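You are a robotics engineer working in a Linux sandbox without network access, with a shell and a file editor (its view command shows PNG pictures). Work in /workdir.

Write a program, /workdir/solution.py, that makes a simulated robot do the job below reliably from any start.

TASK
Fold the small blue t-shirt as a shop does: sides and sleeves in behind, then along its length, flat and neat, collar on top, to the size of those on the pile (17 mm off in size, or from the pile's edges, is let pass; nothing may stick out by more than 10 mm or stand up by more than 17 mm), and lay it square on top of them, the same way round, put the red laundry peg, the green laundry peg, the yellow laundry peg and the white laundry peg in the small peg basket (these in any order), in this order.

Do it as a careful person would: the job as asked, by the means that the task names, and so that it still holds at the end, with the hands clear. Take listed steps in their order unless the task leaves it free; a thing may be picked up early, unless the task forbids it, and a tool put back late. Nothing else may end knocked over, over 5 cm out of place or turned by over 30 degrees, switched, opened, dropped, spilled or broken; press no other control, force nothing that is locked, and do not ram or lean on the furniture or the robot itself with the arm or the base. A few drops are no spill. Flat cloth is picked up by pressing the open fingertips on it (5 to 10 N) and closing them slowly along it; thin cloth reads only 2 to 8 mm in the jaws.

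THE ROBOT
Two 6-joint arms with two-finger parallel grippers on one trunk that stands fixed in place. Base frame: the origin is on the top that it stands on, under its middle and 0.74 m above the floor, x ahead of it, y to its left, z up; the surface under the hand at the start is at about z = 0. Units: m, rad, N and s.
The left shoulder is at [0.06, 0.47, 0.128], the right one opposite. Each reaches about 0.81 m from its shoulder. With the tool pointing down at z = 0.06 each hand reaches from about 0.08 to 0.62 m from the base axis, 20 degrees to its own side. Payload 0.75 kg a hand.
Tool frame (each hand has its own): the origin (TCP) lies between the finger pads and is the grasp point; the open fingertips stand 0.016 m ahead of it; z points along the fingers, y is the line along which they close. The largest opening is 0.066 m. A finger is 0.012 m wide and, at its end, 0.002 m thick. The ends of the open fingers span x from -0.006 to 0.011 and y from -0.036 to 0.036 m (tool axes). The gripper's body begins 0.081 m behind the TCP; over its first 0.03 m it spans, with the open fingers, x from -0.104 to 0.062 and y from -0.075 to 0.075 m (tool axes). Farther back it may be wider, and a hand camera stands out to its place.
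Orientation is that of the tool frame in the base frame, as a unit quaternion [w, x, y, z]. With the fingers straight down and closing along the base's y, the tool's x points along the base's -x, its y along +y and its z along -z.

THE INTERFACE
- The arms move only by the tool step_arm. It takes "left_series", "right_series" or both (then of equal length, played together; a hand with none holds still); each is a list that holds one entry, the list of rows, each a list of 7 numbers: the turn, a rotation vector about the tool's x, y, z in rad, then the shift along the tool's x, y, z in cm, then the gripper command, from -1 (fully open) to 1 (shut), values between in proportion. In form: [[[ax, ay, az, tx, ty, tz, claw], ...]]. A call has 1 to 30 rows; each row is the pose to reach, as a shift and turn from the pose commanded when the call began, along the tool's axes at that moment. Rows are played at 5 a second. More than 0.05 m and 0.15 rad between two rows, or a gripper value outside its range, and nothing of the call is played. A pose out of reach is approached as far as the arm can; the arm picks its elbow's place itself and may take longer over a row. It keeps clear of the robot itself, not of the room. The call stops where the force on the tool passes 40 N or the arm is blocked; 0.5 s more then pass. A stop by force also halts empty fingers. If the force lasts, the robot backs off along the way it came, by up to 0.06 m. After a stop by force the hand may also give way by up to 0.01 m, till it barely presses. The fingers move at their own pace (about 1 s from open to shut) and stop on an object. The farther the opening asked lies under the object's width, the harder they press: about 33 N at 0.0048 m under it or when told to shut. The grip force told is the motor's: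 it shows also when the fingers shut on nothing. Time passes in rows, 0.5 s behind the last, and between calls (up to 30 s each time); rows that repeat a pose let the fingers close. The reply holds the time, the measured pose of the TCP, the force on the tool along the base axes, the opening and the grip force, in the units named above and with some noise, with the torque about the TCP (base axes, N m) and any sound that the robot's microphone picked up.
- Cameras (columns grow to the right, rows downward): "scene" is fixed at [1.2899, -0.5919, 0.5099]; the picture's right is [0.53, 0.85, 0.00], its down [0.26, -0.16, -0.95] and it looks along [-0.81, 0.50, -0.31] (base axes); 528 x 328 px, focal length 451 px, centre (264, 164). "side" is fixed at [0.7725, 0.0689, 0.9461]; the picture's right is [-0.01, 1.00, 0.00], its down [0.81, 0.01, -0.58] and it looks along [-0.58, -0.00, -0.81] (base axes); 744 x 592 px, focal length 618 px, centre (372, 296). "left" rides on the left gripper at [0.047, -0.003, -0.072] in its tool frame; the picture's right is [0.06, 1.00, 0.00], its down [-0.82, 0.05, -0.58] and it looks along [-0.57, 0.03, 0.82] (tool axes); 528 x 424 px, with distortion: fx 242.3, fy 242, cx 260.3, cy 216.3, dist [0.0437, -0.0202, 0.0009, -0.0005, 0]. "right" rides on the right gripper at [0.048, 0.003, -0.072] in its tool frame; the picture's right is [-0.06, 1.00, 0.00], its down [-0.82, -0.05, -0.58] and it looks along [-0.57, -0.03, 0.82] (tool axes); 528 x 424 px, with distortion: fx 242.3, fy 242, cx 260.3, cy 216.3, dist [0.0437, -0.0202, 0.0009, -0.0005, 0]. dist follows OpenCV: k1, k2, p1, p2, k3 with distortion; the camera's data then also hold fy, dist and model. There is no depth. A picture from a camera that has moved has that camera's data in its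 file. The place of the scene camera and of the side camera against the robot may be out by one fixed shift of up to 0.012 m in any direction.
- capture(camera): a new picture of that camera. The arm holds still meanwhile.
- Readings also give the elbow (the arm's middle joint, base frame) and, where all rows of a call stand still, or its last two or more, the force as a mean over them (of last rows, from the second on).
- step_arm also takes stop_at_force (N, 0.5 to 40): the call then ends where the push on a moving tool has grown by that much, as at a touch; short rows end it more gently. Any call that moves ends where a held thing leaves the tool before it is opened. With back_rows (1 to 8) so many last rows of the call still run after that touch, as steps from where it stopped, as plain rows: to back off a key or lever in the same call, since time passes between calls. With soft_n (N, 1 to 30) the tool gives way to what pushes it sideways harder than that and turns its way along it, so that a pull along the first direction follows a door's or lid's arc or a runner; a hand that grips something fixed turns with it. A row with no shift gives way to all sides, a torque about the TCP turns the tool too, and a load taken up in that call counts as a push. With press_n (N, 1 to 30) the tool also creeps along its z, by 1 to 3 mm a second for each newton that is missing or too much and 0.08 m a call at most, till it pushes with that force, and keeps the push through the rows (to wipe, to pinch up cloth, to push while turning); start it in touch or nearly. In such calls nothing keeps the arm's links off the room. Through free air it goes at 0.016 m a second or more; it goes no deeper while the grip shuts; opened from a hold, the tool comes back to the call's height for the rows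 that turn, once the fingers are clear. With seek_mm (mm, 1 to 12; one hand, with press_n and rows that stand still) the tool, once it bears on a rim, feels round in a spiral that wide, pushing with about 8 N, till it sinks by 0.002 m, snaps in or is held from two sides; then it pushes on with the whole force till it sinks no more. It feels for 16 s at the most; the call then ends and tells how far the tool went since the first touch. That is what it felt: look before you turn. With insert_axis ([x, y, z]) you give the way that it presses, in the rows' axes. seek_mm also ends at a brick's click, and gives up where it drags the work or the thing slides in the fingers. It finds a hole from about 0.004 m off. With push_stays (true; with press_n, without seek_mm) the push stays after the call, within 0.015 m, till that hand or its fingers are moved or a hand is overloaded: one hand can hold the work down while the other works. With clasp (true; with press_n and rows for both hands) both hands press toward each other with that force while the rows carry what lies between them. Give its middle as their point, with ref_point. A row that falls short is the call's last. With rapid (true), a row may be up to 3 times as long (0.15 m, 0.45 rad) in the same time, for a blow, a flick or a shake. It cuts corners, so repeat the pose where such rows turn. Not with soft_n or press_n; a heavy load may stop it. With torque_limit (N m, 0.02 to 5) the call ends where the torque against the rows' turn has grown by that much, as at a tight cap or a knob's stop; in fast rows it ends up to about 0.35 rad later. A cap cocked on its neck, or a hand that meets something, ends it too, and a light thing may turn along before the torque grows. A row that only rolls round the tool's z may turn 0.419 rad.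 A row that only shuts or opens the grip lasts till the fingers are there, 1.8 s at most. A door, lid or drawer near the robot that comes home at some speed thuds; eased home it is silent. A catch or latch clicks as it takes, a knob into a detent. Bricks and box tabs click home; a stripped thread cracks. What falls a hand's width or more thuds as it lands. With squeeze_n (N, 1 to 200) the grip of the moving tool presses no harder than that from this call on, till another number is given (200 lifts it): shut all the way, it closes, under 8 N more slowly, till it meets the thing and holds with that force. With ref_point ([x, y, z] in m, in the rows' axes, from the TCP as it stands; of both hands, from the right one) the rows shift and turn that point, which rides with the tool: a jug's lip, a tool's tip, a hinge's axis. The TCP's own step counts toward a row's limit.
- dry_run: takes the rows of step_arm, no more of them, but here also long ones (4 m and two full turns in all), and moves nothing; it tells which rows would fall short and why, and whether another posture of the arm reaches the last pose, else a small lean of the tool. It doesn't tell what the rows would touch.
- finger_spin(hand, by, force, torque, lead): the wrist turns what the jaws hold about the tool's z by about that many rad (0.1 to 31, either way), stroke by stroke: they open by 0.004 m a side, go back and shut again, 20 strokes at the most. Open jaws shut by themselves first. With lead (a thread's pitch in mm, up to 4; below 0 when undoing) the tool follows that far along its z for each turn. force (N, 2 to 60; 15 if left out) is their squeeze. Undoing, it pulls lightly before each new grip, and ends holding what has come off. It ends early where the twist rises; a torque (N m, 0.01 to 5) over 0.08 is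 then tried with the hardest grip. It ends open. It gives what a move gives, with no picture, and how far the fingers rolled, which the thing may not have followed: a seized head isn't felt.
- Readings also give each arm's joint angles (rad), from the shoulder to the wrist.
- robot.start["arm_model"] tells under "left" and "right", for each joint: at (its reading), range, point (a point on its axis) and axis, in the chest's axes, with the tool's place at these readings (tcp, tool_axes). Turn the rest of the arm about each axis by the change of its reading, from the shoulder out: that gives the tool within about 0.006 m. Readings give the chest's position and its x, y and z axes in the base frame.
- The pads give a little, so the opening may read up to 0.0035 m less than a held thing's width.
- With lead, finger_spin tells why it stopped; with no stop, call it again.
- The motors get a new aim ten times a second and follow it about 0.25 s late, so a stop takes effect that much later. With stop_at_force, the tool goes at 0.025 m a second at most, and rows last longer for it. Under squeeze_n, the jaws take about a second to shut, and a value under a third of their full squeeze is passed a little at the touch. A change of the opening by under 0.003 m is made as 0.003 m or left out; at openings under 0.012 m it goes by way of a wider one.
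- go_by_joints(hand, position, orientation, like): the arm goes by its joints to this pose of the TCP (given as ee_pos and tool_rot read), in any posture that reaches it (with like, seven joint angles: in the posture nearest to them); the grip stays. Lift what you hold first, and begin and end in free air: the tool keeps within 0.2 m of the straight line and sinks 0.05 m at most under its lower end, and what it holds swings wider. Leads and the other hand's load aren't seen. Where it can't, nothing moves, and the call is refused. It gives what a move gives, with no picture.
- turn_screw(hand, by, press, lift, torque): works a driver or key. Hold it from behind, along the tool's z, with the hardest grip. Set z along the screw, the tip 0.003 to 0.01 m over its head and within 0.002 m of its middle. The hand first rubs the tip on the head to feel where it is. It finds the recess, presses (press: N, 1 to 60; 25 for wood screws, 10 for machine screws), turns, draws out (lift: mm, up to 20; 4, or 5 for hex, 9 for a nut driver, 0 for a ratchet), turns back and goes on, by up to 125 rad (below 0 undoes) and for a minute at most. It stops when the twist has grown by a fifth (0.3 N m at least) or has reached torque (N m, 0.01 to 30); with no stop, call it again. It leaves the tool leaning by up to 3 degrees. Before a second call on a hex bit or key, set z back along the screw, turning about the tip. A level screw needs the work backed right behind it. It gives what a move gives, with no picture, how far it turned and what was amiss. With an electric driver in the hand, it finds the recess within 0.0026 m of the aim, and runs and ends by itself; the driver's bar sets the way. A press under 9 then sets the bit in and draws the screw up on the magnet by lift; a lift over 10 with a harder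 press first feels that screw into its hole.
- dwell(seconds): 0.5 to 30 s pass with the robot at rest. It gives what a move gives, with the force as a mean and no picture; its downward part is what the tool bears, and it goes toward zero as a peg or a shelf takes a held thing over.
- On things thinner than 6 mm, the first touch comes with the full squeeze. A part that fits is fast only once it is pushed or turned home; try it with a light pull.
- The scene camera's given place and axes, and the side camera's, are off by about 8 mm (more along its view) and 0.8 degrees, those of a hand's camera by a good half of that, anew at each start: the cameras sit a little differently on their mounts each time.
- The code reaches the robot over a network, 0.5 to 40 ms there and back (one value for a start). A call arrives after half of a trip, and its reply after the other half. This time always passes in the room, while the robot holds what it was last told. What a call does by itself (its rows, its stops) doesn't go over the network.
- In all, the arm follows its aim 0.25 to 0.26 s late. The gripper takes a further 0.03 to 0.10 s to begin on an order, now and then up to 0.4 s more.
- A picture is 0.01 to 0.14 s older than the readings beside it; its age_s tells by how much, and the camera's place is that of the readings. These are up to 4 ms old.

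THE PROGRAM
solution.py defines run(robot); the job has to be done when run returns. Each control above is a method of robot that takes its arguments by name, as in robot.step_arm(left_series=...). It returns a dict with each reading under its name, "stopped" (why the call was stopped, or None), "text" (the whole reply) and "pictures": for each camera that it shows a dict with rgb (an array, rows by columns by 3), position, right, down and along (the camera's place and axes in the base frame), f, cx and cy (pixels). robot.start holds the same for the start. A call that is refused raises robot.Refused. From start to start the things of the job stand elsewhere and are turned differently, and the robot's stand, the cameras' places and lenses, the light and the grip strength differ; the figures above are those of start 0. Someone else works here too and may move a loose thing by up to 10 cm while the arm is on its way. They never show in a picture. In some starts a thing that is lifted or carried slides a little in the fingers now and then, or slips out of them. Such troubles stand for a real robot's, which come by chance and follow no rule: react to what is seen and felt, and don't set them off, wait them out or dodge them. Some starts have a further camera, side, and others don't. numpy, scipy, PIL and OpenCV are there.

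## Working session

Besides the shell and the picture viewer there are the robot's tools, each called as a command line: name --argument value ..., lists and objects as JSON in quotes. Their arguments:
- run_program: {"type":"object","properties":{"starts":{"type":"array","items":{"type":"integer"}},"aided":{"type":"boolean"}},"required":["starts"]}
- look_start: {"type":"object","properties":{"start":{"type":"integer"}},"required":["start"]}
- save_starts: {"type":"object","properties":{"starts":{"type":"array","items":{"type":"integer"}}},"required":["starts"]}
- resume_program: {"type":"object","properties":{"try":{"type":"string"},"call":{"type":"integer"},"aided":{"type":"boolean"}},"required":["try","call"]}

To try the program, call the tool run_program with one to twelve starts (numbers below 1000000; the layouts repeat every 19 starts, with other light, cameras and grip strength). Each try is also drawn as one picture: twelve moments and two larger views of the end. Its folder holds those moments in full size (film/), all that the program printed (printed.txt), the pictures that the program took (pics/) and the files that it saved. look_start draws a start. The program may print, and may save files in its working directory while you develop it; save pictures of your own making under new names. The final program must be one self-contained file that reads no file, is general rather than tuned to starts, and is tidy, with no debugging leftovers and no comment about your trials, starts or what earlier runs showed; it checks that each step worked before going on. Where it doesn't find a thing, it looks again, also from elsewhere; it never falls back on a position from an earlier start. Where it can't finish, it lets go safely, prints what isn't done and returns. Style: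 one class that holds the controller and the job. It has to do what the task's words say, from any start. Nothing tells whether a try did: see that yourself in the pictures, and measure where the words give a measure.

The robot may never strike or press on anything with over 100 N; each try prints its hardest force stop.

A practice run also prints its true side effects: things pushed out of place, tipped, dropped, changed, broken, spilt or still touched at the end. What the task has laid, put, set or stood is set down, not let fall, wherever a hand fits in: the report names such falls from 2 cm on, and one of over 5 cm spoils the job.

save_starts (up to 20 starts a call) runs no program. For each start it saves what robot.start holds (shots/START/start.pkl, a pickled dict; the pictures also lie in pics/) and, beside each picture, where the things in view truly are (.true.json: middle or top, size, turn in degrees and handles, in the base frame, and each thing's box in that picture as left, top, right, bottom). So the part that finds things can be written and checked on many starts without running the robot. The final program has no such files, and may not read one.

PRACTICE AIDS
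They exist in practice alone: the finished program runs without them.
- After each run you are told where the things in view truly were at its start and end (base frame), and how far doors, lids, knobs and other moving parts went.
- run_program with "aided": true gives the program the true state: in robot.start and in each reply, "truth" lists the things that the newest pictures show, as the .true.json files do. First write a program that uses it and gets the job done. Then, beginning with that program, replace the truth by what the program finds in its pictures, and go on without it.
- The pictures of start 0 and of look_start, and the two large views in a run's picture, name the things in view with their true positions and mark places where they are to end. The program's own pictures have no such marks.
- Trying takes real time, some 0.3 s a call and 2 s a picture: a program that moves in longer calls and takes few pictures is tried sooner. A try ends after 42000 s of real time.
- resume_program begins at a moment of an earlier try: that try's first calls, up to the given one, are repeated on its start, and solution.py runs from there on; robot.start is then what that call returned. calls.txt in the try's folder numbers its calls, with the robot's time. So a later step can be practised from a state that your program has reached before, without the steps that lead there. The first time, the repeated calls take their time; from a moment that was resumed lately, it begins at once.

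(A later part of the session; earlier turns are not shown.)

```bash
cd /workdir; cat dev/parts/b_vis.py
```

```text
# ------------------------------------------------------------------ cameras

def project(view, points):
    """Pixel coordinates of points; those behind or far beside the camera land outside."""
    c = (points - view["position"].astype(np.float32)) @ view["axes"].astype(np.float32)
    x, y = (c[..., i] / np.maximum(c[..., 2], 1e-3) for i in (0, 1))
    k1, k2, p1, p2, k3 = map(float, view["dist"])
    r2 = np.minimum(x * x + y * y, 2.5)
    gain = 1 + r2 * (k1 + r2 * (k2 + r2 * k3))
    u = x * gain + 2 * p1 * x * y + p2 * (r2 + 2 * x * x)
    v = y * gain + p1 * (r2 + 2 * y * y) + 2 * p2 * x * y
    return np.stack([view["cx"] - 0.5 + view["f"] * u, view["cy"] - 0.5 + view["fy"] * v], -1).astype(np.float32)


def grid(xs, ys, z):
    x, y = np.meshgrid(xs.astype(np.float32), ys.astype(np.float32), indexing="ij")
    return np.stack([x, y, np.full_like(x, z)], -1)


def top_view(view, z=0.0, xs=MAP_X, ys=MAP_Y):
    """A picture laid on the plane at height z, and the cells of it that the fingers leave clear."""
    uv = project(view, grid(xs, ys, z))
    return cv2.remap(view["rgb"], uv, None, cv2.INTER_LINEAR), cv2.remap(view["clear"], uv, None, cv2.INTER_LINEAR) > 250


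def mosaic(views, z):
    """One top view from many, each cell from the views that are nearest to it."""
    points, total, weight = grid(MAP_X, MAP_Y, z), 0.0, 1e-12
    for view in views:
        picture, seen = top_view(view, z)
        ray = view["position"].astype(np.float32) - points
        w = seen * (0.4 * ray[..., 2] / (ray ** 2).sum(-1)) ** 6
        total, weight = total + w[..., None] * picture, weight + w
    return np.where(weight[..., None] > 1e-9, total / weight[..., None], WOOD).astype(np.uint8)


def place_of(rows, cols):
    """Table coordinates of cells of the top view."""
    return np.stack([MAP_X[0] + CELL * np.asarray(rows), MAP_Y[0] + CELL * np.asarray(cols)], -1)


def points_of(mask):
    return place_of(*np.nonzero(mask))


def value_at(image, xy):
    cells = (np.asarray(xy) - (MAP_X[0], MAP_Y[0])) / CELL
    return ndimage.map_coordinates(image, np.moveaxis(cells, -1, 0), order=1, mode="nearest")


def disc(radius):
    n = 2 * max(int(round(radius / CELL)), 1) + 1
    return cv2.getStructuringElement(cv2.MORPH_ELLIPSE, (n, n))


def grown(mask, radius):
    """A mask widened by a radius, or narrowed by a negative one."""
    return (cv2.dilate if radius > 0 else cv2.erode)(mask.astype(np.uint8), disc(abs(radius))) > 0


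def largest(mask):
    count, labels, stats, _ = cv2.connectedComponentsWithStats(mask.astype(np.uint8))
    return labels == 1 + np.argmax(stats[1:, cv2.CC_STAT_AREA]) if count > 1 else mask


def near(xy, radius):
    return (MAP_X[:, None] - xy[0]) ** 2 + (MAP_Y - xy[1]) ** 2 < radius ** 2


# ------------------------------------------------------------------- colour

def chroma(rgb, blur=0.0):
    """Red and blue against green, as logarithms; the light's strength drops out of them."""
    rgb = np.asarray(rgb, np.float32)
    light = np.log((cv2.GaussianBlur(rgb, (0, 0), blur) if blur else rgb) + 3)
    return light[..., [0, 2]] - light[..., 1:2]


def is_wood(rgb):
    return (np.linalg.norm(chroma(rgb, 1.5) - chroma(WOOD), axis=-1) < 0.13) & (rgb[..., 0] > 35)


def is_blue(rgb):
    red, blue = rgb[..., 0].astype(np.float32), rgb[..., 2].astype(np.float32)
    blueness = cv2.GaussianBlur((blue - red) / (blue + red + 25), (0, 0), 1.0)
    return (blueness > 0.04) & grown(grown(blueness > 0.2, -0.003), 0.008)


def is_yellow(rgb):
    red, blue = np.moveaxis(chroma(rgb, 1.0), -1, 0)
    return grown(grown((blue < -0.85) & (red < 0.5) & (rgb[..., 0] > 110), -0.012), 0.012)


def table_pixels(view):
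    picture, seen = top_view(view, 0, np.arange(0.08, 0.46, 0.006), np.arange(-0.5, 0.6, 0.006))
    return picture[seen].astype(np.float32)


def colour_cast(views):
    """The gains that give the table, the commonest colour in one camera's views, its own colour."""
    pixels = np.vstack([table_pixels(view) for view in views])
    tints = chroma(pixels)
    common = np.median(tints, 0)
    for radius in (0.3, 0.2, 0.1, 0.1):
        close = np.linalg.norm(tints - common, axis=1) < radius
        common = np.median(tints[close], 0)
    return WOOD / np.median(pixels[close], 0)


def balanced(view, gains):
    """The view with colour cast and exposure evened out."""
    pixels = table_pixels(view) * gains
    wood = pixels[np.linalg.norm(chroma(pixels) - chroma(WOOD), axis=1) < 0.12]
    exposure = WOOD[1] / np.median(wood[:, 1]) if len(wood) > 100 else 1
    return dict(view, rgb=np.clip(view["rgb"] * gains * exposure, 0, 255).astype(np.uint8))


def clear_of_fingers(views):
    """The part of a hand camera's picture that the open fingers do not hide."""
    light = np.percentile([view["rgb"].max(2) for view in views], 70, axis=0)
    fingers = cv2.morphologyEx((light < 0.62 * np.percentile(light, 75)).astype(np.uint8), cv2.MORPH_OPEN, np.ones((3, 3)))
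    return 255 * (cv2.dilate(fingers, np.ones((9, 9))) == 0).astype(np.uint8)


# -------------------------------------------------------------- calibration

def table_features(view):
    """Keypoints of a view's top view: where they seem to lie, their descriptors,
    and whether they are on bare table."""
    picture, seen = top_view(view)
    bare = grown(is_wood(picture), -0.012)
    grey = cv2.cvtColor(picture, cv2.COLOR_RGB2GRAY)
    sift = cv2.SIFT_create(contrastThreshold=0.008, edgeThreshold=12)
    found = {(round(k.pt[0]), round(k.pt[1])): k for k in sift.detect(grey, grown(seen, -0.009).astype(np.uint8)) if k.size > 2.5}
    best = sorted(found.values(), key=lambda k: -k.response)[:900]
    keys, marks = sift.compute(grey, [cv2.KeyPoint(*k.pt, k.size, 0, k.response, k.octave) for k in best])
    if marks is None:
        return np.zeros((0, 2)), np.zeros((0, 128)), np.zeros(0, bool)
    cols, rows = np.array([k.pt for k in keys]).T - 0.25
    marks = np.sqrt(marks / np.maximum(marks.sum(1, keepdims=True), 1))
    return place_of(rows, cols), marks, bare[rows.astype(int), cols.astype(int)]


def match_views(views, gate):
    """Spots seen in two views: (view, view, on bare table) and the two camera-frame rays."""
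    features = [table_features(v) for v in views]
    rays = [(np.c_[xy, np.zeros(len(xy))] - v["position"]) @ v["axes"] for v, (xy, *_) in zip(views, features)]
    pairs, seen = [], []
    for i, (xy_i, marks_i, bare) in enumerate(features):
        for j, (xy_j, marks_j, _) in enumerate(features[:i]):
            if min(len(xy_i), len(xy_j)) < 5:
                continue
            alike = marks_i @ marks_j.T * (np.linalg.norm(xy_i[:, None] - xy_j, axis=2) < gate)
            a, b = np.arange(len(xy_i)), alike.argmax(1)
            second, first = np.sort(alike, 1)[:, -2:].T
            good = (alike.argmax(0)[b] == a) & (first > 0.88) & (1 - first < 0.6 * (1 - second))
            spread = {tuple(np.floor(xy_i[k] / 0.025)): k for k in a[good][np.argsort(first[good])]}
            if len(spread) >= 4:
                pairs += [(i, j, bare[k]) for k in spread.values()]
                seen += [(unit(rays[i][k]), unit(rays[j][b[k]])) for k in spread.values()]
    return np.array(pairs), np.array(seen)


def fit_arms(views, pairs, rays, start, scales):
    """Joint offsets and camera mount errors (12 numbers an arm) that make the views agree."""
    prior = np.tile([0.025, 0.025, 0.025, 0.07, 0.04, 0.05] + [0.004] * 3 + [0.007] * 3, 2)
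    own = {h: [i for i, v in enumerate(views) if v["hand"] == h] for h in HANDS}
    q = np.array([v["joints"] for v in views])
    lens = np.array([v["lens"] for v in views])
    mount = np.array([v["mount"] for v in views])
    i, j, bare = pairs.T

    def sight_lines(x):
        centre, axes = np.zeros((len(views), 3)), np.zeros((len(views), 3, 3))
        for h, e in zip(HANDS, x.reshape(2, 12)):
            p, rot = pose_of(h, q[own[h]] + e[:6])
            centre[own[h]] = p + rot.apply(lens[own[h]] + e[6:9])
            axes[own[h]] = (rot * Rot.from_rotvec(e[9:])).as_matrix() @ mount[own[h]]
        a, b = np.einsum("nij,nj->ni", axes[i], rays[:, 0]), np.einsum("nij,nj->ni", axes[j], rays[:, 1])
        return centre[i], a, centre[j], b

    def misfit(x, flat):
        ca, a, cb, b = sight_lines(x)
        base = ca - cb
        lever = np.sqrt((np.cross(a, base) ** 2 + np.cross(b, base) ** 2).sum(1) + 1e-12)
        skew = (np.cross(a, b) * base).sum(1) / lever
        on_table = ca - a * ca[:, 2:] / a[:, 2:] - cb
        slip = on_table / np.linalg.norm(on_table, axis=1, keepdims=True) - b
        return np.r_[skew / 0.003, slip[flat, :2].ravel() / 0.005]

    x = start.copy()
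    for scale in scales:
        ca, a, cb, b = sight_lines(x)
        gap = np.linalg.norm(ca - a * ca[:, 2:] / a[:, 2:] - cb + b * cb[:, 2:] / b[:, 2:], axis=1)
        flat = np.flatnonzero((gap < 0.002 * scale) & (bare > 0))
        r = misfit(x, flat)
        jac = np.stack([(misfit(x + 1e-6 * e, flat) - r) / 1e-6 for e in np.eye(24)], 1)
        w = 0.1 / (1 + (r / scale) ** 2)
        x -= np.linalg.solve(jac.T @ (jac * w[:, None]) + np.diag(prior ** -2), jac.T @ (w * r) + x / prior ** 2)
    return x, float(np.median(np.abs(misfit(x, flat)[:len(pairs)])))


# ----------------------------------------------------------- finding things

def silhouette(views, z, test, region):
    """The largest patch in a region that passes a colour test in every view that sees it."""
    mask, known = region.copy(), False
    for view in views:
        picture, seen = top_view(view, z)
        mask &= ndimage.binary_fill_holes(test(picture) & seen) | ~seen
        known = known | seen
    return ndimage.binary_fill_holes(largest(grown(grown(mask & known, 0.004), -0.004)))


def area(mask):
    return mask.sum() * CELL ** 2


def narrowed(low, high):
    """The shirt's outline with what lies beyond two lines along it folded in."""
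    corners = np.vstack([SHIRT, SHIRT[:1]])
    edge = np.vstack([np.linspace(a, b, 2 + int(np.linalg.norm(b - a) / 0.002))[:-1] for a, b in zip(corners, corners[1:])])
    kept = edge[(edge[:, 1] >= low) & (edge[:, 1] <= high)]
    corners = np.vstack([kept, kept[:1]])
    along = np.r_[0, np.cumsum(np.linalg.norm(np.diff(corners, axis=0), axis=1))]
    return np.stack([np.interp(np.arange(0, along[-1], 0.008), along, corners[:, i]) for i in (0, 1)], 1)


def fit_outline(mask, outline, front_edge, mirrors=(1,)):
    """The frame in which most of an outline lies on a mask's edge, and how far each of its
    points misses that edge (NaN beyond the table, where cloth hangs down)."""
    step, half, middle = 3 * CELL, 66, np.array([SHIRT_LENGTH / 2, 0])
    coarse = cv2.blur(np.where(MAP_X[:, None] > front_edge, 0.5, mask).astype(np.float32), (3, 3))[::3, ::3]
    found = []
    for mirror in mirrors:
        for angle in range(0, 360, 5):
            shape = np.zeros((2 * half + 1, 2 * half + 1), np.float32)
            corners = on(frame_of((0, 0), angle, mirror), *(outline - middle).T) / step + half
            cv2.fillPoly(shape, [np.round(16 * corners[:, ::-1]).astype(np.int32)], 1, shift=4)
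            inner, outer = shape - cv2.erode(shape, disc(3 * CELL)), cv2.dilate(shape, disc(3 * CELL)) - shape
            kernel = inner / inner.sum() - outer / outer.sum() + 0.3 * shape / shape.sum()
            _, score, _, (col, row) = cv2.minMaxLoc(cv2.filter2D(coarse, -1, kernel, borderType=cv2.BORDER_CONSTANT))
            found.append((score, *place_of(3 * row, 3 * col), angle, mirror))
    *pose, mirror = max(found)[1:]
    distance = CELL * (ndimage.distance_transform_edt(~mask) - ndimage.distance_transform_edt(mask))

    def misses(pose):
        return value_at(distance, on(frame_of(pose[:2], pose[2], mirror), *(outline - middle).T))

    pose = np.array(pose)
    on_table = on(frame_of(pose[:2], pose[2], mirror), *(outline - middle).T)[:, 0] < front_edge - 0.005
    for scale in (0.012, 0.008, 0.005, 0.004, 0.004, 0.004):
        miss = misses(pose)
        slope = np.stack([(misses(pose + d) - misses(pose - d)) / (2 * d.sum()) for d in np.diag([0.002, 0.002, 0.5])], 1)
        weight = on_table / (1 + (miss / scale) ** 2)
        pose -= np.linalg.lstsq(slope * weight[:, None], miss * weight, rcond=None)[0]
    frame = frame_of(pose[:2], pose[2], mirror)
    frame[2] = on(frame, *-middle)
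    return frame, np.where(on_table, misses(pose), np.nan)


def agreement(misses, part=True, tolerance=0.009):
    """The share of a part of a fitted outline that lies on the cloth's edge."""
    chosen = misses[part & ~np.isnan(misses)]
    return float(np.mean(abs(chosen) < tolerance)) if len(chosen) else 0.0


def edge_toward(points, start, way, band=0.004):
    """Where the cloth ends on the line from a point along a direction."""
    s, t = local(frame_of(start, heading(way)), points).T
    if not (abs(t) < band).any():
        raise Hitch("the cloth is not where it was expected")
    return start + unit(way) * s[abs(t) < band].max()


def tip_toward(points, way):
    """The cloth's farthest tip in a direction, and the way it points."""
    tip = points[np.argsort(points @ way)[-12:]].mean(0)
    return tip, unit(tip - points[np.linalg.norm(points - tip, axis=1) < 0.045].mean(0))


def box_of(points, angle, leeway=45):
    """The tightest rectangle round points that heads about along an angle:
    a frame at its middle, and its length and width."""
    def limits(turn):
        return np.percentile(local(frame_of((0, 0), turn), points[::3]), [1, 99], axis=0)

    angle = min(angle + np.arange(-leeway, leeway + 0.1, 0.5), key=lambda turn: np.prod(np.diff(limits(turn), axis=0)))
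    frame = frame_of((0, 0), angle)
    low, high = np.percentile(local(frame, points), [0.05, 99.95], axis=0)
    return frame_of(on(frame, *(low + high) / 2), angle), high - low + CELL


def print_on(views, mask, z):
    """The places inside a mask that show the red and orange of a shirt's print."""
    picture = mosaic(views, z)
    return points_of((chroma(picture, 1.0)[..., 0] > 0.2) & (picture[..., 0] > 120) & ~is_wood(picture) & grown(mask, -0.008))


def find_peg(picture, colour, region):
    """Middle and heading of the bar of a peg's colour that stands out best in a region, or None."""
    tint, own = chroma(picture, 0.7) - chroma(WOOD), np.array(PEG_COLOURS[colour]) - chroma(WOOD)
    share = tint @ own / (own @ own)
    alike = np.clip(2 * share - 0.4, 0, 1) * (np.linalg.norm(tint - share[..., None] * own, axis=-1) < 0.06 + 0.3 * share * np.linalg.norm(own))
    alike *= picture.max(-1) > (135 if colour == "white" else 50)
    coarse, best = cv2.blur(alike.astype(np.float32), (2, 2))[::2, ::2], (0.22, None)
    offsets = 2 * CELL * np.stack(np.mgrid[-20:21, -20:21], -1)
    for angle in range(0, 180, 10):
        s, t = np.moveaxis(abs(local(frame_of((0, 0), angle), offsets)), -1, 0)
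        bar = (s < PEG_LENGTH / 2) & (t < PEG_WIDTH / 2)
        around = (s < PEG_LENGTH / 2 + 0.018) & (t < 0.03) & ((s > PEG_LENGTH / 2 + 0.006) | (t > 0.015))
        score = cv2.filter2D(coarse, -1, (bar / bar.sum() - 2.5 * around / around.sum()).astype(np.float32))
        _, top, _, (col, row) = cv2.minMaxLoc(score * region[::2, ::2])
        if top > best[0]:
            best = top, frame_of(place_of(2 * row, 2 * col), angle)
    if best[1] is None:
        return None
    points = points_of(alike > 0.4)
    points = points[(abs(local(best[1], points)) < (PEG_LENGTH / 2 + 0.012, 0.017)).all(1)]
    axis = np.linalg.eigh(np.cov(points.T))[1][:, 1]
    along = (points - points.mean(0)) @ axis
    return points.mean(0) + axis * np.percentile(along, [1, 99]).mean(), heading(axis)


def find_basket(picture, region):
    """The middle of the wicker basket's rim in a top view at the rim's height, or None."""
    red, blue = np.moveaxis(chroma(picture, 1.5) - chroma(WOOD), -1, 0)
    wicker = np.clip(-blue / 0.2, 0, 1) * (abs(red) < 0.2) * ~grown(is_yellow(picture) & (picture[..., 0] > 190), 0.01)
    radius = np.hypot(*np.mgrid[-28:29, -28:29]) * 3 * CELL
    inner, outer = (radius > 0.06) & (radius < BASKET_RADIUS), (radius > BASKET_RADIUS + 0.005) & (radius < 0.12)
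    score = cv2.filter2D(wicker[::3, ::3].astype(np.float32), -1, inner / inner.sum() - outer / outer.sum())
    _, top, _, (col, row) = cv2.minMaxLoc(score * region[::3, ::3])
    if top < 0.4:
        return None
    middle, rays, radii = place_of(3 * row, 3 * col), direction(np.arange(0, 360, 5)), np.arange(0.07, 0.116, 0.001)
    for _ in range(2):
        profile = value_at(wicker, middle + radii[:, None, None] * rays)
        rim = radii[np.argmin(ndimage.gaussian_filter1d(profile, 2, axis=0, order=1), 0)]
        good = abs(rim - np.median(rim)) < 0.01
        middle = middle + np.linalg.lstsq(np.c_[rays, np.ones(len(rays))][good], rim[good], rcond=None)[0][:2]
    return middle
```

```bash
cd /workdir; cat dev/core_old.py
```

```text
import cv2
import numpy as np
from scipy import ndimage
from scipy.spatial.transform import Rotation as Rot

LEFT, RIGHT = "left", "right"
HANDS = (LEFT, RIGHT)
SIDE = {LEFT: 1, RIGHT: -1}
OTHER = {LEFT: RIGHT, RIGHT: LEFT}
SHOULDER = {h: np.array([0.06, 0.47 * SIDE[h], 0.128]) for h in HANDS}
FINGERTIP = 0.016  # Hand positions below are those of the fingertips, this far ahead of the TCP.
UPPER_ARM, FOREARM, HAND_LENGTH = 0.306, 0.300, 0.1997 + FINGERTIP
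FRICTION = np.array([0.004, 0.015, 0.008, 0.003, 0.004, 0.006])  # how far each joint trails, rad
FULL_OPENING = 0.066
UP = np.array([0.0, 0.0, 1.0])
DOWN = Rot.from_matrix(np.diag([-1.0, 1.0, -1.0]))

OVERLOOK = (0.245, 0.195, 0.405, 158, 32)

# The top view of the table: rows run along x, columns along y.
CELL = 0.0015
MAP_X = np.arange(-0.20, 0.68, CELL)
MAP_Y = np.arange(-0.66, 0.78, CELL)


class GiveUp(Exception):
    """The job cannot be carried on."""


# ---------------------------------------------------------------- geometry

def unit(v):
    return np.asarray(v, float) / max(np.linalg.norm(v), 1e-9)


def heading(v):
    return np.degrees(np.arctan2(v[1], v[0]))


def direction(degrees):
    return np.array([np.cos(np.radians(degrees)), np.sin(np.radians(degrees))])


def wrap(degrees, period=360):
    return (degrees + period / 2) % period - period / 2


def at(xy, z):
    return np.array([xy[0], xy[1], z], float)


def bearing(hand, p):
    """Heading of a point as seen from the hand's shoulder."""
    return heading(np.asarray(p[:2]) - SHOULDER[hand][:2])


def tool(yaw, lean=0.0, toward=0.0):
    """Fingers down and closing across `yaw`, then leaned to point toward a heading."""
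    dx, dy = direction(toward)
    return (Rot.from_rotvec(lean * np.array([dy, -dx, 0]), degrees=True)
            * Rot.from_euler("z", yaw, degrees=True) * DOWN)


def stance_of(hand, p, rot):
    """Roll, outward lean and sideways lean (degrees) against the arm's own plane."""
    z = rot.apply(UP)
    lean, toward, own = np.degrees(np.arccos(np.clip(-z[2], -1, 1))), heading(z), bearing(hand, p)
    yaw = (DOWN * tool(0, lean, toward).inv() * rot * DOWN.inv()).as_rotvec(degrees=True)[2]
    return np.array([wrap(yaw - own), *(lean * direction(toward - own))])


def from_stance(hand, p, stance):
    own = bearing(hand, p)
    return tool(own + stance[0], np.hypot(stance[1], stance[2]), own + heading(stance[1:]))


def joints_of(hand, p, rot):
    """The six joint angles of a pose, and the wrist's distance from the shoulder."""
    axes = rot.as_matrix()
    w = p - HAND_LENGTH * axes[:, 2] - SHOULDER[hand]
    span = np.linalg.norm(w)
    d = np.clip(span, 0.05, UPPER_ARM + FOREARM - 1e-4)
    waist, rise = np.arctan2(w[1], w[0]), np.arctan2(w[2], np.hypot(w[0], w[1]))
    upper = rise + np.arccos((d * d + UPPER_ARM ** 2 - FOREARM ** 2) / (2 * d * UPPER_ARM))
    fore = rise - np.arccos((d * d + FOREARM ** 2 - UPPER_ARM ** 2) / (2 * d * FOREARM))
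    local = Rot.from_euler("ZY", [waist, -fore]).inv() * rot * Rot.from_euler("y", -np.pi / 2)
    m = local.as_matrix()
    sign = 1 if m[2, 0] < 0 else -1
    twist = np.arctan2(sign * m[1, 0], -sign * m[2, 0])
    pitch = sign * np.arccos(np.clip(m[0, 0], -1, 1))
    roll = (Rot.from_euler("XY", [twist, pitch]).inv() * local).as_rotvec()[0]
    return np.array([waist, upper, fore - upper, twist, pitch, roll]), span


def pose_of(hand, q):
    """Pose of the TCP for one or many sets of joint angles."""
    waist, upper, elbow, twist, pitch, roll = np.asarray(q).T
    fore = upper + elbow
    r = UPPER_ARM * np.cos(upper) + FOREARM * np.cos(fore)
    z = UPPER_ARM * np.sin(upper) + FOREARM * np.sin(fore)
    rot = (Rot.from_euler("ZY", np.stack([waist, -fore], -1))
           * Rot.from_euler("XYX", np.stack([twist, pitch, roll], -1)) * Rot.from_euler("y", np.pi / 2))
    wrist = SHOULDER[hand] + np.stack([r * np.cos(waist), r * np.sin(waist), z], -1)
    return wrist + HAND_LENGTH * rot.apply(UP), rot


def offset_pose(hand, p, rot, offsets):
    """The pose that results when the joints are turned on by small offsets."""
    q = joints_of(hand, p, rot)[0]
    moved, turned = pose_of(hand, q + offsets)
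    return p + moved - pose_of(hand, q)[0], turned


def within_reach(hand, p, rot, span=0.57):
    q, d = joints_of(hand, p, rot)
    return d < span and 0.2 < q[4] < 2.08 and abs(q[3]) < 1.3 and abs(q[5]) < 2.95


def easy_pose(hand, p, yaw=None, lean=0, span=0.56):
    """A pose at p, leaned outward by at least `lean` and as far as the arm needs."""
    p = np.asarray(p, float)
    own = bearing(hand, p)
    options = [tool(own if yaw is None else yaw, t, own) for t in range(int(lean), 100, 3)]
    for rot in options:
        if within_reach(hand, p, rot, span):
            return p, rot
    return p, min(options, key=lambda rot: joints_of(hand, p, rot)[1])


def level_pose(hand, p, closing, lean=0, span=0.57):
    """A pose at p that closes along a heading with both fingertips level, or None.
    It leans about the closing line by `lean`, and more where the arm needs it."""
    own = bearing(hand, p)
    yaw = own + wrap(closing + 90 - own, 180)
    for angle in range(int(lean), 56, 3):
        rot = tool(yaw, angle, yaw)
        if within_reach(hand, p, rot, span):
            return p, rot
    return None


def claw(opening):
    return float(np.clip(1 - 2 * opening / FULL_OPENING, -1, 1))


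# ------------------------------------------------------------------ cameras

def project(view, points):
    """Pixel coordinates of points; those behind or far beside the camera land outside."""
    c = (points - view["position"]) @ view["axes"]
    x, y = (c[..., i] / np.maximum(c[..., 2], 1e-3) for i in (0, 1))
    k1, k2, p1, p2, k3 = view["dist"]
    r2 = np.minimum(x * x + y * y, 2.5)
    gain = 1 + r2 * (k1 + r2 * (k2 + r2 * k3))
    u = x * gain + 2 * p1 * x * y + p2 * (r2 + 2 * x * x)
    v = y * gain + p1 * (r2 + 2 * y * y) + 2 * p2 * x * y
    return np.stack([view["cx"] - 0.5 + view["f"] * u, view["cy"] - 0.5 + view["fy"] * v], -1)


def grid(xs, ys, z):
    x, y = np.meshgrid(xs.astype(np.float32), ys.astype(np.float32), indexing="ij")
    return np.stack([x, y, np.full_like(x, z)], -1)


def sample(view, points, image=None):
    uv = project(view, points).astype(np.float32)
    return cv2.remap(view["rgb"] if image is None else image, uv[..., 0], uv[..., 1], cv2.INTER_LINEAR)


def place_of(rows, cols):
    """Table coordinates of cells of the top view."""
    return np.stack([MAP_X[0] + CELL * np.asarray(rows), MAP_Y[0] + CELL * np.asarray(cols)], -1)


def cell_of(xy):
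    xy = np.asarray(xy)
    return (xy[..., 0] - MAP_X[0]) / CELL, (xy[..., 1] - MAP_Y[0]) / CELL


def disc(radius):
    n = 2 * max(int(round(radius / CELL)), 1) + 1
    return cv2.getStructuringElement(cv2.MORPH_ELLIPSE, (n, n))


def hsv_of(rgb, blur=0.0):
    smooth = cv2.GaussianBlur(rgb, (0, 0), blur) if blur else rgb
    return np.moveaxis(cv2.cvtColor(smooth, cv2.COLOR_RGB2HSV).astype(np.int16), -1, 0)


def is_wood(rgb):
    h, s, v = hsv_of(rgb, 1.5)
    brown = (h >= 5) & (h <= 22) & (s > 65) & (v > 35)
    return brown & (h <= np.median(h[brown]) + 2) if brown.any() else brown


def table_features(view, clear):
    """Keypoints of a view's top-down picture: where they seem to lie, their descriptors,
    and whether they are on bare table."""
    points = grid(MAP_X, MAP_Y, 0)
    usable = cv2.erode((sample(view, points, clear) > 200).astype(np.uint8), disc(0.009))
    top = sample(view, points)
    bare = cv2.erode(is_wood(top).astype(np.uint8), disc(0.012))
    grey = cv2.cvtColor(top, cv2.COLOR_RGB2GRAY)
    sift = cv2.SIFT_create(contrastThreshold=0.008, edgeThreshold=12)
    found = {(round(k.pt[0]), round(k.pt[1])): k for k in sift.detect(grey, usable) if k.size > 2.5}
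    best = sorted(found.values(), key=lambda k: -k.response)[:900]
    keys, marks = sift.compute(grey, [cv2.KeyPoint(*k.pt, k.size, 0, k.response, k.octave) for k in best])
    if marks is None:
        return np.zeros((0, 2)), np.zeros((0, 128)), np.zeros(0, bool)
    cols, rows = np.array([k.pt for k in keys]).T - 0.25
    marks = np.sqrt(marks / np.maximum(marks.sum(1, keepdims=True), 1))
    return place_of(rows, cols), marks, bare[rows.astype(int), cols.astype(int)] > 0


def match_views(views, clear, gate):
    """Spots seen in two views: (view, view, on bare table) and the two camera-frame rays."""
    features = [table_features(v, clear[v["hand"]]) for v in views]
    rays = [(np.c_[xy, np.zeros(len(xy))] - v["position"]) @ v["axes"] for v, (xy, *_) in zip(views, features)]
    pairs, seen = [], []
    for i, (xy_i, marks_i, bare) in enumerate(features):
        for j, (xy_j, marks_j, _) in enumerate(features[:i]):
            if min(len(xy_i), len(xy_j)) < 5:
                continue
            alike = marks_i @ marks_j.T * (np.linalg.norm(xy_i[:, None] - xy_j, axis=2) < gate)
            a, b = np.arange(len(xy_i)), alike.argmax(1)
            second, first = np.sort(alike, 1)[:, -2:].T
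            good = (alike.argmax(0)[b] == a) & (first > 0.88) & (1 - first < 0.6 * (1 - second))
            spread = {tuple(np.floor(xy_i[k] / 0.025)): k for k in a[good][np.argsort(first[good])]}
            if len(spread) >= 4:
                pairs += [(i, j, bare[k]) for k in spread.values()]
                seen += [(unit(rays[i][k]), unit(rays[j][b[k]])) for k in spread.values()]
    return np.array(pairs), np.array(seen)


def fit_arms(views, pairs, rays, start, scales):
    """Joint offsets and camera mount errors (12 numbers an arm) that make the views agree."""
    prior = np.tile([0.025, 0.025, 0.025, 0.07, 0.04, 0.05] + [0.004] * 3 + [0.007] * 3, 2)
    own = {h: [i for i, v in enumerate(views) if v["hand"] == h] for h in HANDS}
    q = np.array([v["joints"] for v in views])
    lens = np.array([v["lens"] for v in views])
    mount = np.array([v["mount"] for v in views])
    i, j, bare = pairs.T

    def sight_lines(x):
        centre, axes = np.zeros((len(views), 3)), np.zeros((len(views), 3, 3))
        for h, e in zip(HANDS, x.reshape(2, 12)):
            p, rot = pose_of(h, q[own[h]] + e[:6])
            centre[own[h]] = p + rot.apply(lens[own[h]] + e[6:9])
            axes[own[h]] = (rot * Rot.from_rotvec(e[9:])).as_matrix() @ mount[own[h]]
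        a, b = np.einsum("nij,nj->ni", axes[i], rays[:, 0]), np.einsum("nij,nj->ni", axes[j], rays[:, 1])
        return centre[i], a, centre[j], b

    def misfit(x, flat):
        ca, a, cb, b = sight_lines(x)
        base = ca - cb
        lever = np.sqrt((np.cross(a, base) ** 2 + np.cross(b, base) ** 2).sum(1) + 1e-12)
        skew = (np.cross(a, b) * base).sum(1) / lever
        on_table = ca - a * ca[:, 2:] / a[:, 2:] - cb
        slip = on_table / np.linalg.norm(on_table, axis=1, keepdims=True) - b
        return np.r_[skew / 0.003, slip[flat, :2].ravel() / 0.005]

    x = start.copy()
    for scale in scales:
        ca, a, cb, b = sight_lines(x)
        gap = np.linalg.norm(ca - a * ca[:, 2:] / a[:, 2:] - cb + b * cb[:, 2:] / b[:, 2:], axis=1)
        flat = np.flatnonzero((gap < 0.002 * scale) & (bare > 0))
        r = misfit(x, flat)
        jac = np.stack([(misfit(x + 1e-6 * e, flat) - r) / 1e-6 for e in np.eye(24)], 1)
        w = 0.1 / (1 + (r / scale) ** 2)
        x -= np.linalg.solve(jac.T @ (jac * w[:, None]) + np.diag(prior ** -2), jac.T @ (w * r) + x / prior ** 2)
    return x, float(np.median(np.abs(misfit(x, flat)[:len(pairs)])))


class Controller:
    def __init__(self, robot):
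        self.robot = robot
        self.reading = dict(robot.start)
        self.errors = {h: np.zeros(12) for h in HANDS}
        self.friction = {h: FRICTION.copy() for h in HANDS}
        self.sag = {h: np.zeros(6) for h in HANDS}
        self.opening = {h: self.width(h) for h in HANDS}
        self.clear = {}
        self.sent, self.aim, self.trim, self.joints, self.slack = {}, {}, {}, {}, {}
        for hand in HANDS:
            self.resync(hand)

    # ------------------------------------------------------------- readings

    def call(self, name, **arguments):
        reply = getattr(self.robot, name)(**arguments)
        self.reading.update(reply)
        return reply

    def read_pose(self, hand):
        w, x, y, z = self.reading[hand + "_tool_rot"]
        rot = Rot.from_quat([x, y, z, w])
        return self.reading[hand + "_ee_pos"] + FINGERTIP * rot.apply(UP), rot

    def pose(self, hand):
        """Where the fingertips truly are, as far as the calibration tells."""
        return offset_pose(hand, *self.read_pose(hand), self.errors[hand][:6])

    def width(self, hand):
        return self.reading[hand + "_gripper_width"]

    def resync(self, hand):
        """Command the pose that the hand has, so that later rows start from a known one."""
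        self.sent[hand], self.aim[hand] = self.read_pose(hand), self.pose(hand)
        self.joints[hand] = joints_of(hand, *self.aim[hand])[0]
        self.trim[hand], self.slack[hand] = np.zeros(6), np.zeros(6)
        try:
            self.call("go_by_joints", hand=hand, position=list(self.reading[hand + "_ee_pos"]),
                      orientation=list(self.reading[hand + "_tool_rot"]), like=list(self.reading[hand + "_joint angles"]))
        except self.robot.Refused as refusal:
            print("could not settle the", hand, "arm:", refusal)

    # --------------------------------------------------------------- motion

    def rows_to(self, begin, step, speed, turn):
        """Rows from `begin` to the goals of one step, all hands arriving together."""
        end = {h: tuple(old if new is None else new for old, new in zip(begin[h], (*step.get(h, ()), None, None, None)))
               for h in begin}
        stances = {h: (stance_of(h, *begin[h][:2]), stance_of(h, *end[h][:2])) for h in begin}

        def between(h, f):
            p = begin[h][0] + f * (end[h][0] - begin[h][0])
            rot = from_stance(h, p, stances[h][0] + f * (stances[h][1] - stances[h][0]))
            return p, rot, begin[h][2] + f * (end[h][2] - begin[h][2]) if step.get("ramp") else end[h][2]

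        count = max(step.get("rows", 1), *(int(np.ceil(np.linalg.norm(end[h][0] - begin[h][0]) / speed)) for h in begin))
        while True:
            rows = [{h: between(h, k / count) for h in begin} for k in range(count + 1)]
            widest = max((a[h][1].inv() * b[h][1]).magnitude() for h in begin for a, b in zip(rows, rows[1:]))
            if widest <= turn:
                return rows[1:]
            count = max(count + 1, int(count * widest / turn))

    def follow(self, *steps, speed=0.036, hold=0, trimmed=False, **options):
        """Play steps, each {hand: (position, rotation, opening)}; None or left out stays.
        With `trimmed`, the misses noted by `note_miss` are made up for."""
        hands = [h for h in HANDS if any(h in step for step in steps)]
        scale = 3 if options.get("rapid") else 1
        rows = [{h: (*self.aim[h], self.opening[h]) for h in hands}]
        for step in steps:
            rows += self.rows_to(rows[-1], step, step.get("speed", speed), 0.11 * scale)
        for h in hands:
            self.trim[h] *= trimmed
            self.aim[h], self.opening[h] = rows[-1][h][:2], rows[-1][h][2]
        commands = [{h: (*self.sent[h], None) for h in hands}]
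        for row in rows[1:] + rows[-1:] * hold:
            commands += self.split(commands[-1], {h: (*self.command_for(h, *row[h][:2]), row[h][2]) for h in hands}, scale)
        del commands[0]
        while commands:
            series = {h: [] for h in hands}
            for count, row in enumerate(commands[:30]):
                if count and any((self.sent[h][1].inv() * row[h][1]).magnitude() > 2.6 for h in hands):
                    break
                for h in hands:
                    (p, rot), (to, turned, opening) = self.sent[h], row[h]
                    shift = rot.inv().apply(to - FINGERTIP * turned.apply(UP) - p) + FINGERTIP * UP
                    series[h].append([*(rot.inv() * turned).as_rotvec().tolist(), *(100 * shift).tolist(), claw(opening)])
            count = len(series[hands[0]])
            reply = self.call("step_arm", **{h + "_series": [series[h]] for h in hands}, **options)
            if reply["stopped"] or "out of reach" in reply["text"]:
                for h in hands:
                    self.opening[h] = commands[count - 1][h][2]
                    self.resync(h)
                return False
            self.sent.update({h: commands[count - 1][h][:2] for h in hands})
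            del commands[:count]
        return True

    def command_for(self, hand, p, rot):
        """The command that brings the hand to a pose despite joint offsets, sag and friction."""
        p, rot = p + self.trim[hand][:3], Rot.from_rotvec(self.trim[hand][3:]) * rot
        q, limit = joints_of(hand, p, rot)[0], self.friction[hand]
        self.slack[hand] = np.clip(self.slack[hand] + 3 * (q - self.joints[hand]), -limit, limit)
        self.joints[hand] = q
        return offset_pose(hand, p, rot, self.slack[hand] + self.sag[hand] - self.errors[hand][:6])

    def split(self, last, row, scale):
        """The row, in as many parts as the limit on a row's length asks for."""
        turns = {h: (last[h][1].inv() * row[h][1]).as_rotvec() for h in row}
        size = max(max(np.linalg.norm(row[h][0] - last[h][0]) / 0.047, np.linalg.norm(turns[h]) / 0.145) for h in row)
        count = max(1, int(np.ceil(size / scale)))
        return [{h: (last[h][0] + f * (row[h][0] - last[h][0]), last[h][1] * Rot.from_rotvec(f * turns[h]), row[h][2])
                 for h in row} for f in np.arange(1, count + 1) / count]

    def note_miss(self, hands):
        """Note by how much each hand has missed its aim, for the trimmed moves that follow."""
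        for h in hands:
            (p, rot), (now, turned) = self.aim[h], self.pose(h)
            miss = np.r_[p - now, (rot * turned.inv()).as_rotvec()]
            self.trim[h] = np.clip(self.trim[h] + miss, *np.outer([-1, 1], [0.02] * 3 + [0.05] * 3))

    def travel(self, goals):
        """A quick move of empty hands through free air."""
        return self.follow(goals, speed=0.07, hold=1, rapid=True)

    # -------------------------------------------------------------- looking

    def look(self, hand):
        picture = self.call("capture", camera=hand)["pictures"][hand]
        p, rot = self.read_pose(hand)
        axes = np.stack([picture[k] for k in ("right", "down", "along")], 1)
        view = {k: picture[k] for k in ("rgb", "f", "cx", "cy")}
        view.update(hand=hand, fy=picture.get("fy", picture["f"]), dist=picture.get("dist", np.zeros(5)),
                    joints=joints_of(hand, p, rot)[0], lens=rot.inv().apply(picture["position"] - p),
                    mount=rot.inv().as_matrix() @ axes)
        return self.placed(view)

    def placed(self, view):
        """The view with its camera put where the calibration has it."""
        e = self.errors[view["hand"]]
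        p, rot = pose_of(view["hand"], view["joints"] + e[:6])
        return dict(view, position=p + rot.apply(view["lens"] + e[6:9]),
                    axes=(rot * Rot.from_rotvec(e[9:])).as_matrix() @ view["mount"])

    def viewpoint(self, hand, x, y, z, roll, lean):
        """A pose for looking, given for the left hand and mirrored for the right."""
        p = np.array([x, y * SIDE[hand], z])
        return p, from_stance(hand, p, (roll * SIDE[hand], lean, 0)), FULL_OPENING

    def calibrate(self):
        """Find each arm's joint offsets and camera mount from overlapping views of the table."""
        tour = [(0.30, 0.22, 0.265, 0, 0), (0.25, 0.25, 0.175, -20, -12), (0.28, 0.18, 0.185, -80, 10),
                (0.33, 0.35, 0.285, -150, 20), (0.245, 0.175, 0.385, -158, 32), (0.36, 0.20, 0.185, -158, 10),
                (0.38, 0.42, 0.245, -60, 0), (0.30, 0.18, 0.285, 70, 10), (0.34, 0.15, 0.175, 100, 15),
                (0.255, 0.165, 0.225, 158, 35), (0.30, 0.34, 0.345, 158, 25), OVERLOOK]
        views, lags = [], {h: [] for h in HANDS}
        self.travel({h: self.viewpoint(h, 0.32, 0.33, 0.265, 0, 0) for h in HANDS})
        for stop in tour:
            self.follow({h: self.viewpoint(h, *stop) for h in HANDS}, hold=2)
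            views += [self.look(h) for h in HANDS]
            for h, view in zip(HANDS, views[-2:]):
                lags[h].append((self.slack[h] / FRICTION, self.joints[h] - view["joints"]))
        for h in HANDS:
            sense, lag = np.array(lags[h]).transpose(1, 2, 0)
            more, self.sag[h] = np.array([np.linalg.solve([[s @ s + 1, s.sum()], [s.sum(), len(s) + 1]], [s @ d, d.sum()])
                                          for s, d in zip(sense, lag)]).T
            self.friction[h] = np.maximum(FRICTION + more, 0.3 * FRICTION)
        self.lags = lags
        self.solve_calibration(views)
        return [self.placed(v) for v in views]

    def solve_calibration(self, views):
        for hand in HANDS:
            light = np.percentile([v["rgb"].max(2) for v in views if v["hand"] == hand], 70, axis=0)
            fingers = cv2.morphologyEx((light < 0.62 * np.percentile(light, 75)).astype(np.uint8),
                                       cv2.MORPH_OPEN, np.ones((3, 3)))
            self.clear[hand] = 255 * (cv2.dilate(fingers, np.ones((9, 9))) == 0).astype(np.uint8)
        x = np.zeros(24)
        for gate, scales in ((0.11, (40, 20, 10, 5, 3, 2, 2)), (0.04, (3, 2, 1.5, 1, 1, 1))):
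            pairs, rays = match_views([self.placed(v) for v in views], self.clear, gate)
            if len(pairs) < 200:
                raise GiveUp("the hand cameras show too little to calibrate the arms")
            x, misfit = fit_arms(views, pairs, rays, x, scales)
            self.errors = dict(zip(HANDS, x.reshape(2, 12)))
        for hand in HANDS:
            self.aim[hand] = self.pose(hand)
        return misfit, len(pairs), int(pairs[:, 2].sum())

    def top_view(self, views, z=0.0):
        """One picture of the plane at height z, each cell from the views that see it best."""
        points = grid(MAP_X, MAP_Y, z)
        total, weight = 0.0, 1e-12
        for view in views:
            w = self.sight(view, points) * self.sharpness(view, points) ** 6
            total, weight = total + w[..., None] * sample(view, points), weight + w
        return (total / weight[..., None]).astype(np.uint8), weight > 1e-9

    def sight(self, view, points):
        return sample(view, points, self.clear[view["hand"]]) > 250

    def sharpness(self, view, points):
        ray = view["position"] - points
        return ray[..., 2] / (ray ** 2).sum(-1) * 0.4
```

```bash
cd /workdir; cat dev/ex.py; echo ------; cat dev/devx_old.py; echo ------; cat dev/w.py; echo -----; cat solution.py; ls runs
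```

```text
from devx_old import *
SAG=np.array([0,.008,.004,0,.008,0])
def over(c,tag):
    c.travel({h:(c.aim[h][0]+[0,0,max(0,.12-c.aim[h][0][2])],) for h in HANDS})
    c.travel({h:c.viewpoint(h,*OVERLOOK) for h in HANDS})
    V=[c.look(h) for h in HANDS]; c.keep(c.top_view(V,.003)[0],tag); c.snap('side',tag=tag); c.dump()
def pinch(c,P,w=.03,force=8,tag=None):
    c.travel({h:(p+.09*UP,r,w) for h,(p,r) in P.items()})
    c.follow({**{h:(p+.03*UP,) for h,(p,r) in P.items()},'speed':.025},hold=1)
    c.note_miss(P); free={h:c.reading[h+'_ft_force'][2] for h in P}
    c.follow({**{h:(p,) for h,(p,r) in P.items()},'speed':.015},trimmed=True)
    Q={h:p-UP*np.clip((force-(c.reading[h+'_ft_force'][2]-free[h]))/2500,0,.004) for h,(p,r) in P.items()}
    c.follow({h:(Q[h]-.0005*UP,) for h in P},{**{h:(Q[h],None,0.) for h in P},'rows':2,'ramp':True},{h:(Q[h]+.001*UP,) for h in P},{**{h:(P[h][0]+.012*UP,) for h in P},'rows':2},trimmed=True)
    if tag: c.snap(*P,tag=tag)
    return all(c.width(h)>.001 for h in P)
def fit(h,p,closing,lean=0,toward=0):
    """pose closing along a heading, leaned toward a heading, plus outward as needed"""
    p=np.array(p,float); own=bearing(h,p); yaw=own+wrap(closing+90-own,180)
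    for t in range(0,90,3):
        v=lean*direction(toward)+t*direction(own); r=tool(yaw,np.linalg.norm(v),heading(v))
        if within_reach(h,p,r,.565): return p,r
    print('NOFIT',h,p); return easy_pose(h,p,yaw)
def release(c,hands,away,tag=None):
    c.follow({h:(c.aim[h][0]+.004*UP,None,.018) for h in hands},{**{h:(c.aim[h][0]+at(.025*direction(away),.022),) for h in hands},'rows':2},{h:(c.aim[h][0]+at(.04*direction(away),.09),) for h in hands},trimmed=True)
def pose_y(h,p,yaw,lean=(0,0)):
    p=np.array(p,float); own=bearing(h,p)
    for t in range(0,90,3):
        v=np.array(lean,float)+t*direction(own); r=tool(yaw,np.linalg.norm(v),heading(v))
        if within_reach(h,p,r,.572): return p,r
    print('NOFIT',h,p); return easy_pose(h,p,yaw)
def mask_of(c,V,z):
    img=c.top_view(V,z)[0]; h,s,v=hsv_of(img); m=ndimage.binary_fill_holes((h>85)&(h<115)&(s>60)); l,n=ndimage.label(m); m=l==1+np.argmax(np.bincount(l.ravel())[1:])
    return place_of(*np.nonzero(m))
def pileview(c,tag,xy):
    c.travel({L:(c.aim[L][0]+[0,0,max(0,.2-c.aim[L][0][2])],)})
    p=at(xy+[-.04,0],.33); c.travel({L:(p,from_stance(L,p,(158,28,0)),.066)})
    v=c.look(L); c.keep(c.top_view([v],.055)[0],tag); c.keep(v['rgb'],tag+'raw'); c.snap('side','scene',tag=tag); print(c.shirt()); c.dump()
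def go(c,*st,**k):
    if not c.follow(*st,**k): print('PROBLEM')
def frame(c):
    A,B,C,D=c.oc()[:,:2]; n=np.array(c.shirt()['neck'][:2]); return A,B,C,D,n
def strip_frame(c,z=.01):
    """hem middle, unit axis toward the collar, length, width from the last two views"""
    P=mask_of(c,c.views[-2:],z); A,B,C,D,n=frame(c); (cx,cy),(a,b),ang=cv2.minAreaRect(P.astype(np.float32))
    u=max([direction(ang+90*k) for k in range(4)],key=lambda d:d@(n-(A+B)/2)); v=np.array([-u[1],u[0]])
    s,t=P@u,P@v; W=[(t[abs(s-k)<.003].min(),t[abs(s-k)<.003].max()) for k in np.linspace(s.min()+.02,s.max()-.05,7)]
    print('widths',np.round(np.diff(W).ravel()*1000),'mid',np.round(np.mean(W,1)*1000),'len',s.max()-s.min(),'head',heading(u))
    return u*np.percentile(s,.3)+v*np.median(np.mean(W,1)),u,v,s.max()-s.min()
------
"""development wrapper: logging, recording, truth"""
import sys,os,re,time,pickle
sys.path.insert(0,'/workdir/dev')
from core_old import *
np.set_printoptions(precision=3,suppress=True,linewidth=200)
L,R_=LEFT,RIGHT
def make(Base):
  class Dev(Base):
    def __init__(s,robot,cal=None):
        sys.stdout=open('log.txt','w',buffering=1)
        s.T={}; s.n=0; s.rec=[]; s.views=[]
        m=re.search(r'(\d+)_start(\d+)',os.getcwd()); s.runno,s.start=int(m.group(1)),int(m.group(2))
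        if 'left_ee_pos' not in robot.start: robot.start.update(robot.dwell(seconds=.5)); s.n+=1
        s.note(robot.start); super().__init__(robot)
        for h in HANDS:
            if s.width(h)<.012: s.opening[h]=0.
    def note(s,r):
        for t in r.get('truth',[]) or []:
            if 'centre' in t: s.T[t['name']]=t
    def call(s,name,**k):
        t=time.time(); r=super().call(name,**k); s.note(r); s.n+=1
        if name!='capture':
            print('#%d'%s.n,name,'real %.0f'%(time.time()-t),'t',r.get('clock'),r['stopped'] or '',[k_+' '+str(v) for k_,v in r.items() if 'reach' in k_] or '',{a:b for a,b in k.items() if 'series' not in a and name=='step_arm'} or '',
              *[f"| {h[0]} {np.round(s.pose(h)[0]*1000).astype(int).tolist()} e{np.round((s.pose(h)[0]-s.aim[h][0])*1000).astype(int).tolist()} r{np.round((s.pose(h)[1]*s.aim[h][1].inv()).as_rotvec(degrees=True),1).tolist()} F{r[h+'_ft_force']} w{r[h+'_gripper_width']*1000:.1f} g{r[h+'_gripper_force']}".replace(', ',',') for h in HANDS if h+'_series' in k])
        return r
    def look(s,h):
        v=super().look(h); s.views.append(dict(v,n=s.n,truth=dict(s.T))); return v
    def snap(s,*cams,tag=''):
        for c in cams:
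            try: p=s.call('capture',camera=c)['pictures'][c]
            except s.robot.Refused: p=s.call('capture',camera='scene')['pictures']['scene']
            s.rec.append(dict(cam=c,tag=tag,pic=p,truth=dict(s.T),n=s.n))
        t=s.T.get('small blue t-shirt')
        print('#%d'%s.n,'SNAP',tag,'' if not t else f"top{t.get('top_z')} open{t.get('lies_open')} oc{np.round(np.array(t.get('own_corners',0))*1000).astype(int).tolist()} n{t.get('neck')}".replace(', ',','))
    def keep(s,img,tag): s.rec.append(dict(cam='img',tag=tag,pic=dict(rgb=img),truth=dict(s.T),n=s.n))
    def dump(s): pickle.dump(dict(rec=s.rec,views=s.views,errors=s.errors,clear=s.clear,friction=s.friction,sag=s.sag,lags=getattr(s,'lags',None)),open('rec.pkl','wb'))
    def load_cal(s,run):
        d=pickle.load(open(f'/workdir/runs/{run}/rec.pkl','rb')); s.errors=d['errors']; s.clear=d['clear']
        if 'sag' in d: s.sag=d['sag']; s.friction=d['friction']
        for h in HANDS: s.aim[h]=s.pose(h)
    def shirt(s): return s.T['small blue t-shirt']
    def oc(s): return np.array(s.shirt()['own_corners'])
  return Dev
------
# w.py size run-glob tag:cam[:f|z<radius>],.. [cols] : crops of recorded pictures around the shirt
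import sys;sys.path.insert(0,'/workdir/dev')
from v import *
import pickle,re
size=int(sys.argv[1]); tags=sys.argv[3].split(','); ims=[]
runs=sorted([f for g in sys.argv[2].split(',') for f in glob.glob('/workdir/runs/'+g+'/rec.pkl')],key=lambda f:[int(x) for x in re.findall(r'\d+',f)])
for f in runs:
    rec=pickle.load(open(f,'rb'))['rec']
    for t in tags:
        tag,cam,*m=t.split(':'); r=[r for r in rec if r['tag']==tag and r['cam']==cam]
        if not r: ims.append(np.zeros((size,size,3),np.uint8)); continue
        p=r[-1]['pic']; T=r[-1]['truth'].get('small blue t-shirt'); c=np.array(T['centre'] if T else [.29,0,0.])
        rad=float(m[0][1:]) if m and m[0][0]=='z' else .27
        if m and m[0]=='p': c=np.array((r[-1]['truth'].get('folded yellow t-shirt') or {'centre':[.3,.42,.04]})['centre']); rad=.18
        if m and m[0]=='f': i=cv2.resize(p['rgb'],(size,size*p['rgb'].shape[0]//p['rgb'].shape[1]),interpolation=cv2.INTER_AREA)
        else:
            if cam=='img':
                if not m: c=np.array([.29,0]); rad=.3
                u=np.array([(c[1]+.66)/.0015,(c[0]+.2)/.0015]); rr=rad/.0015
            else: u=project(p,c); rr=rad*p['f']/np.linalg.norm(c-p['position'])
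            k=size/(2*rr); src=cv2.GaussianBlur(p['rgb'],(0,0),.35/k) if k<.8 else p['rgb']
            i=cv2.warpAffine(src,np.array([[k,0,size/2-k*u[0]],[0,k,size/2-k*u[1]]]),(size,size),flags=cv2.INTER_CUBIC)
        i=i[:,:,::-1].copy(); cv2.putText(i,f[14:-8].replace('start','')+' '+tag,(3,14),0,.45,(0,0,255),1); ims.append(i)
mont(ims,int(sys.argv[4]) if len(sys.argv)>4 else len(tags),'/workdir/dev/a.png')
-----
import sys; sys.path.insert(0,'/workdir/dev')
from ex import *
def run(robot):
    c=make(Controller)(robot); c.load_cal('008_start30'); c.sag={h:SAG for h in HANDS}
    p=np.array([.50,.02,.20]); c.travel({R_:(p,tool(100,55,115),.066)})
    def rl(tag): c.keep(c.look(R_)['rgb'],tag); c.snap('side',tag=tag)
    e=np.array([.195,.093]); hd=90; LEAN=30; D=.032
    def rot(hd,lean=LEAN): return tool(hd-90,lean,hd+180)
    def jaw(w,z0): return at(e+direction(hd)*(-D+w/2*np.cos(np.radians(LEAN))),z0+w/2*np.sin(np.radians(LEAN)))
    w=.062
    c.travel({L:(jaw(w,.1),rot(hd),w)}); go(c,{L:(jaw(w,.025),)},hold=1,speed=.025); c.note_miss([L]); f0=c.reading['left_ft_force'][2]
    go(c,{L:(jaw(w,0),)},speed=.015,trimmed=True); z0=-np.clip((5-(c.reading['left_ft_force'][2]-f0))/2500,-.002,.003)
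    go(c,{L:(jaw(.012,z0),None,.012),'rows':5,'ramp':True},{L:(jaw(.008,z0+.001),None,0.)},{L:(jaw(.008,.02),),'rows':2},trimmed=True)
    if c.width(L)<.002: return c.dump()
    pc=np.array([.306,.459]); ph=108; d=direction(ph); edge=pc-d*.0945
    def W(xy,z,h,lean=LEAN): return {L:(at(xy,z),rot(h,lean))}
    go(c,W(e+[0,-.04],.09,90,28),W(e+[0,-.05],.18,90,15),speed=.025); rl('t0')
    go(c,W(edge-.07*d,.175,ph,15),speed=.025); rl('t1')
    go(c,W(edge+.06*d,.167,ph,25),W(edge+.095*d,.142,ph,35),speed=.02); rl('t2')
    go(c,W(edge+.128*d,.107,ph,40),W(edge+.150*d,.077,ph,43),W(edge+.162*d,.054,ph,45),speed=.02); rl('t3'); end=edge+.162*d
    go(c,{L:(None,None,.024)},W(end+.05*d,.06,ph,42),W(end+.07*d,.13,ph,42),speed=.02)
    pileview(c,'e',pc); rl('e2'); c.dump(); print(c.T['folded yellow t-shirt'])
002_start0
003_start0
003_start19
003_start38
003_start57
004_start19
005_start0
005_start19
005_start3
005_start38
005_start6
006_start11
006_start30
006_start49
006_start68
007_start30
008_start1
008_start16
008_start17
008_start18
008_start30
008_start8
009_start30
010_start30
011_start30
012_start30
013_start30
014_start30
015_start30
016_start30
017_start30
018_start30
019_start30
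020_start30
021_start30
```

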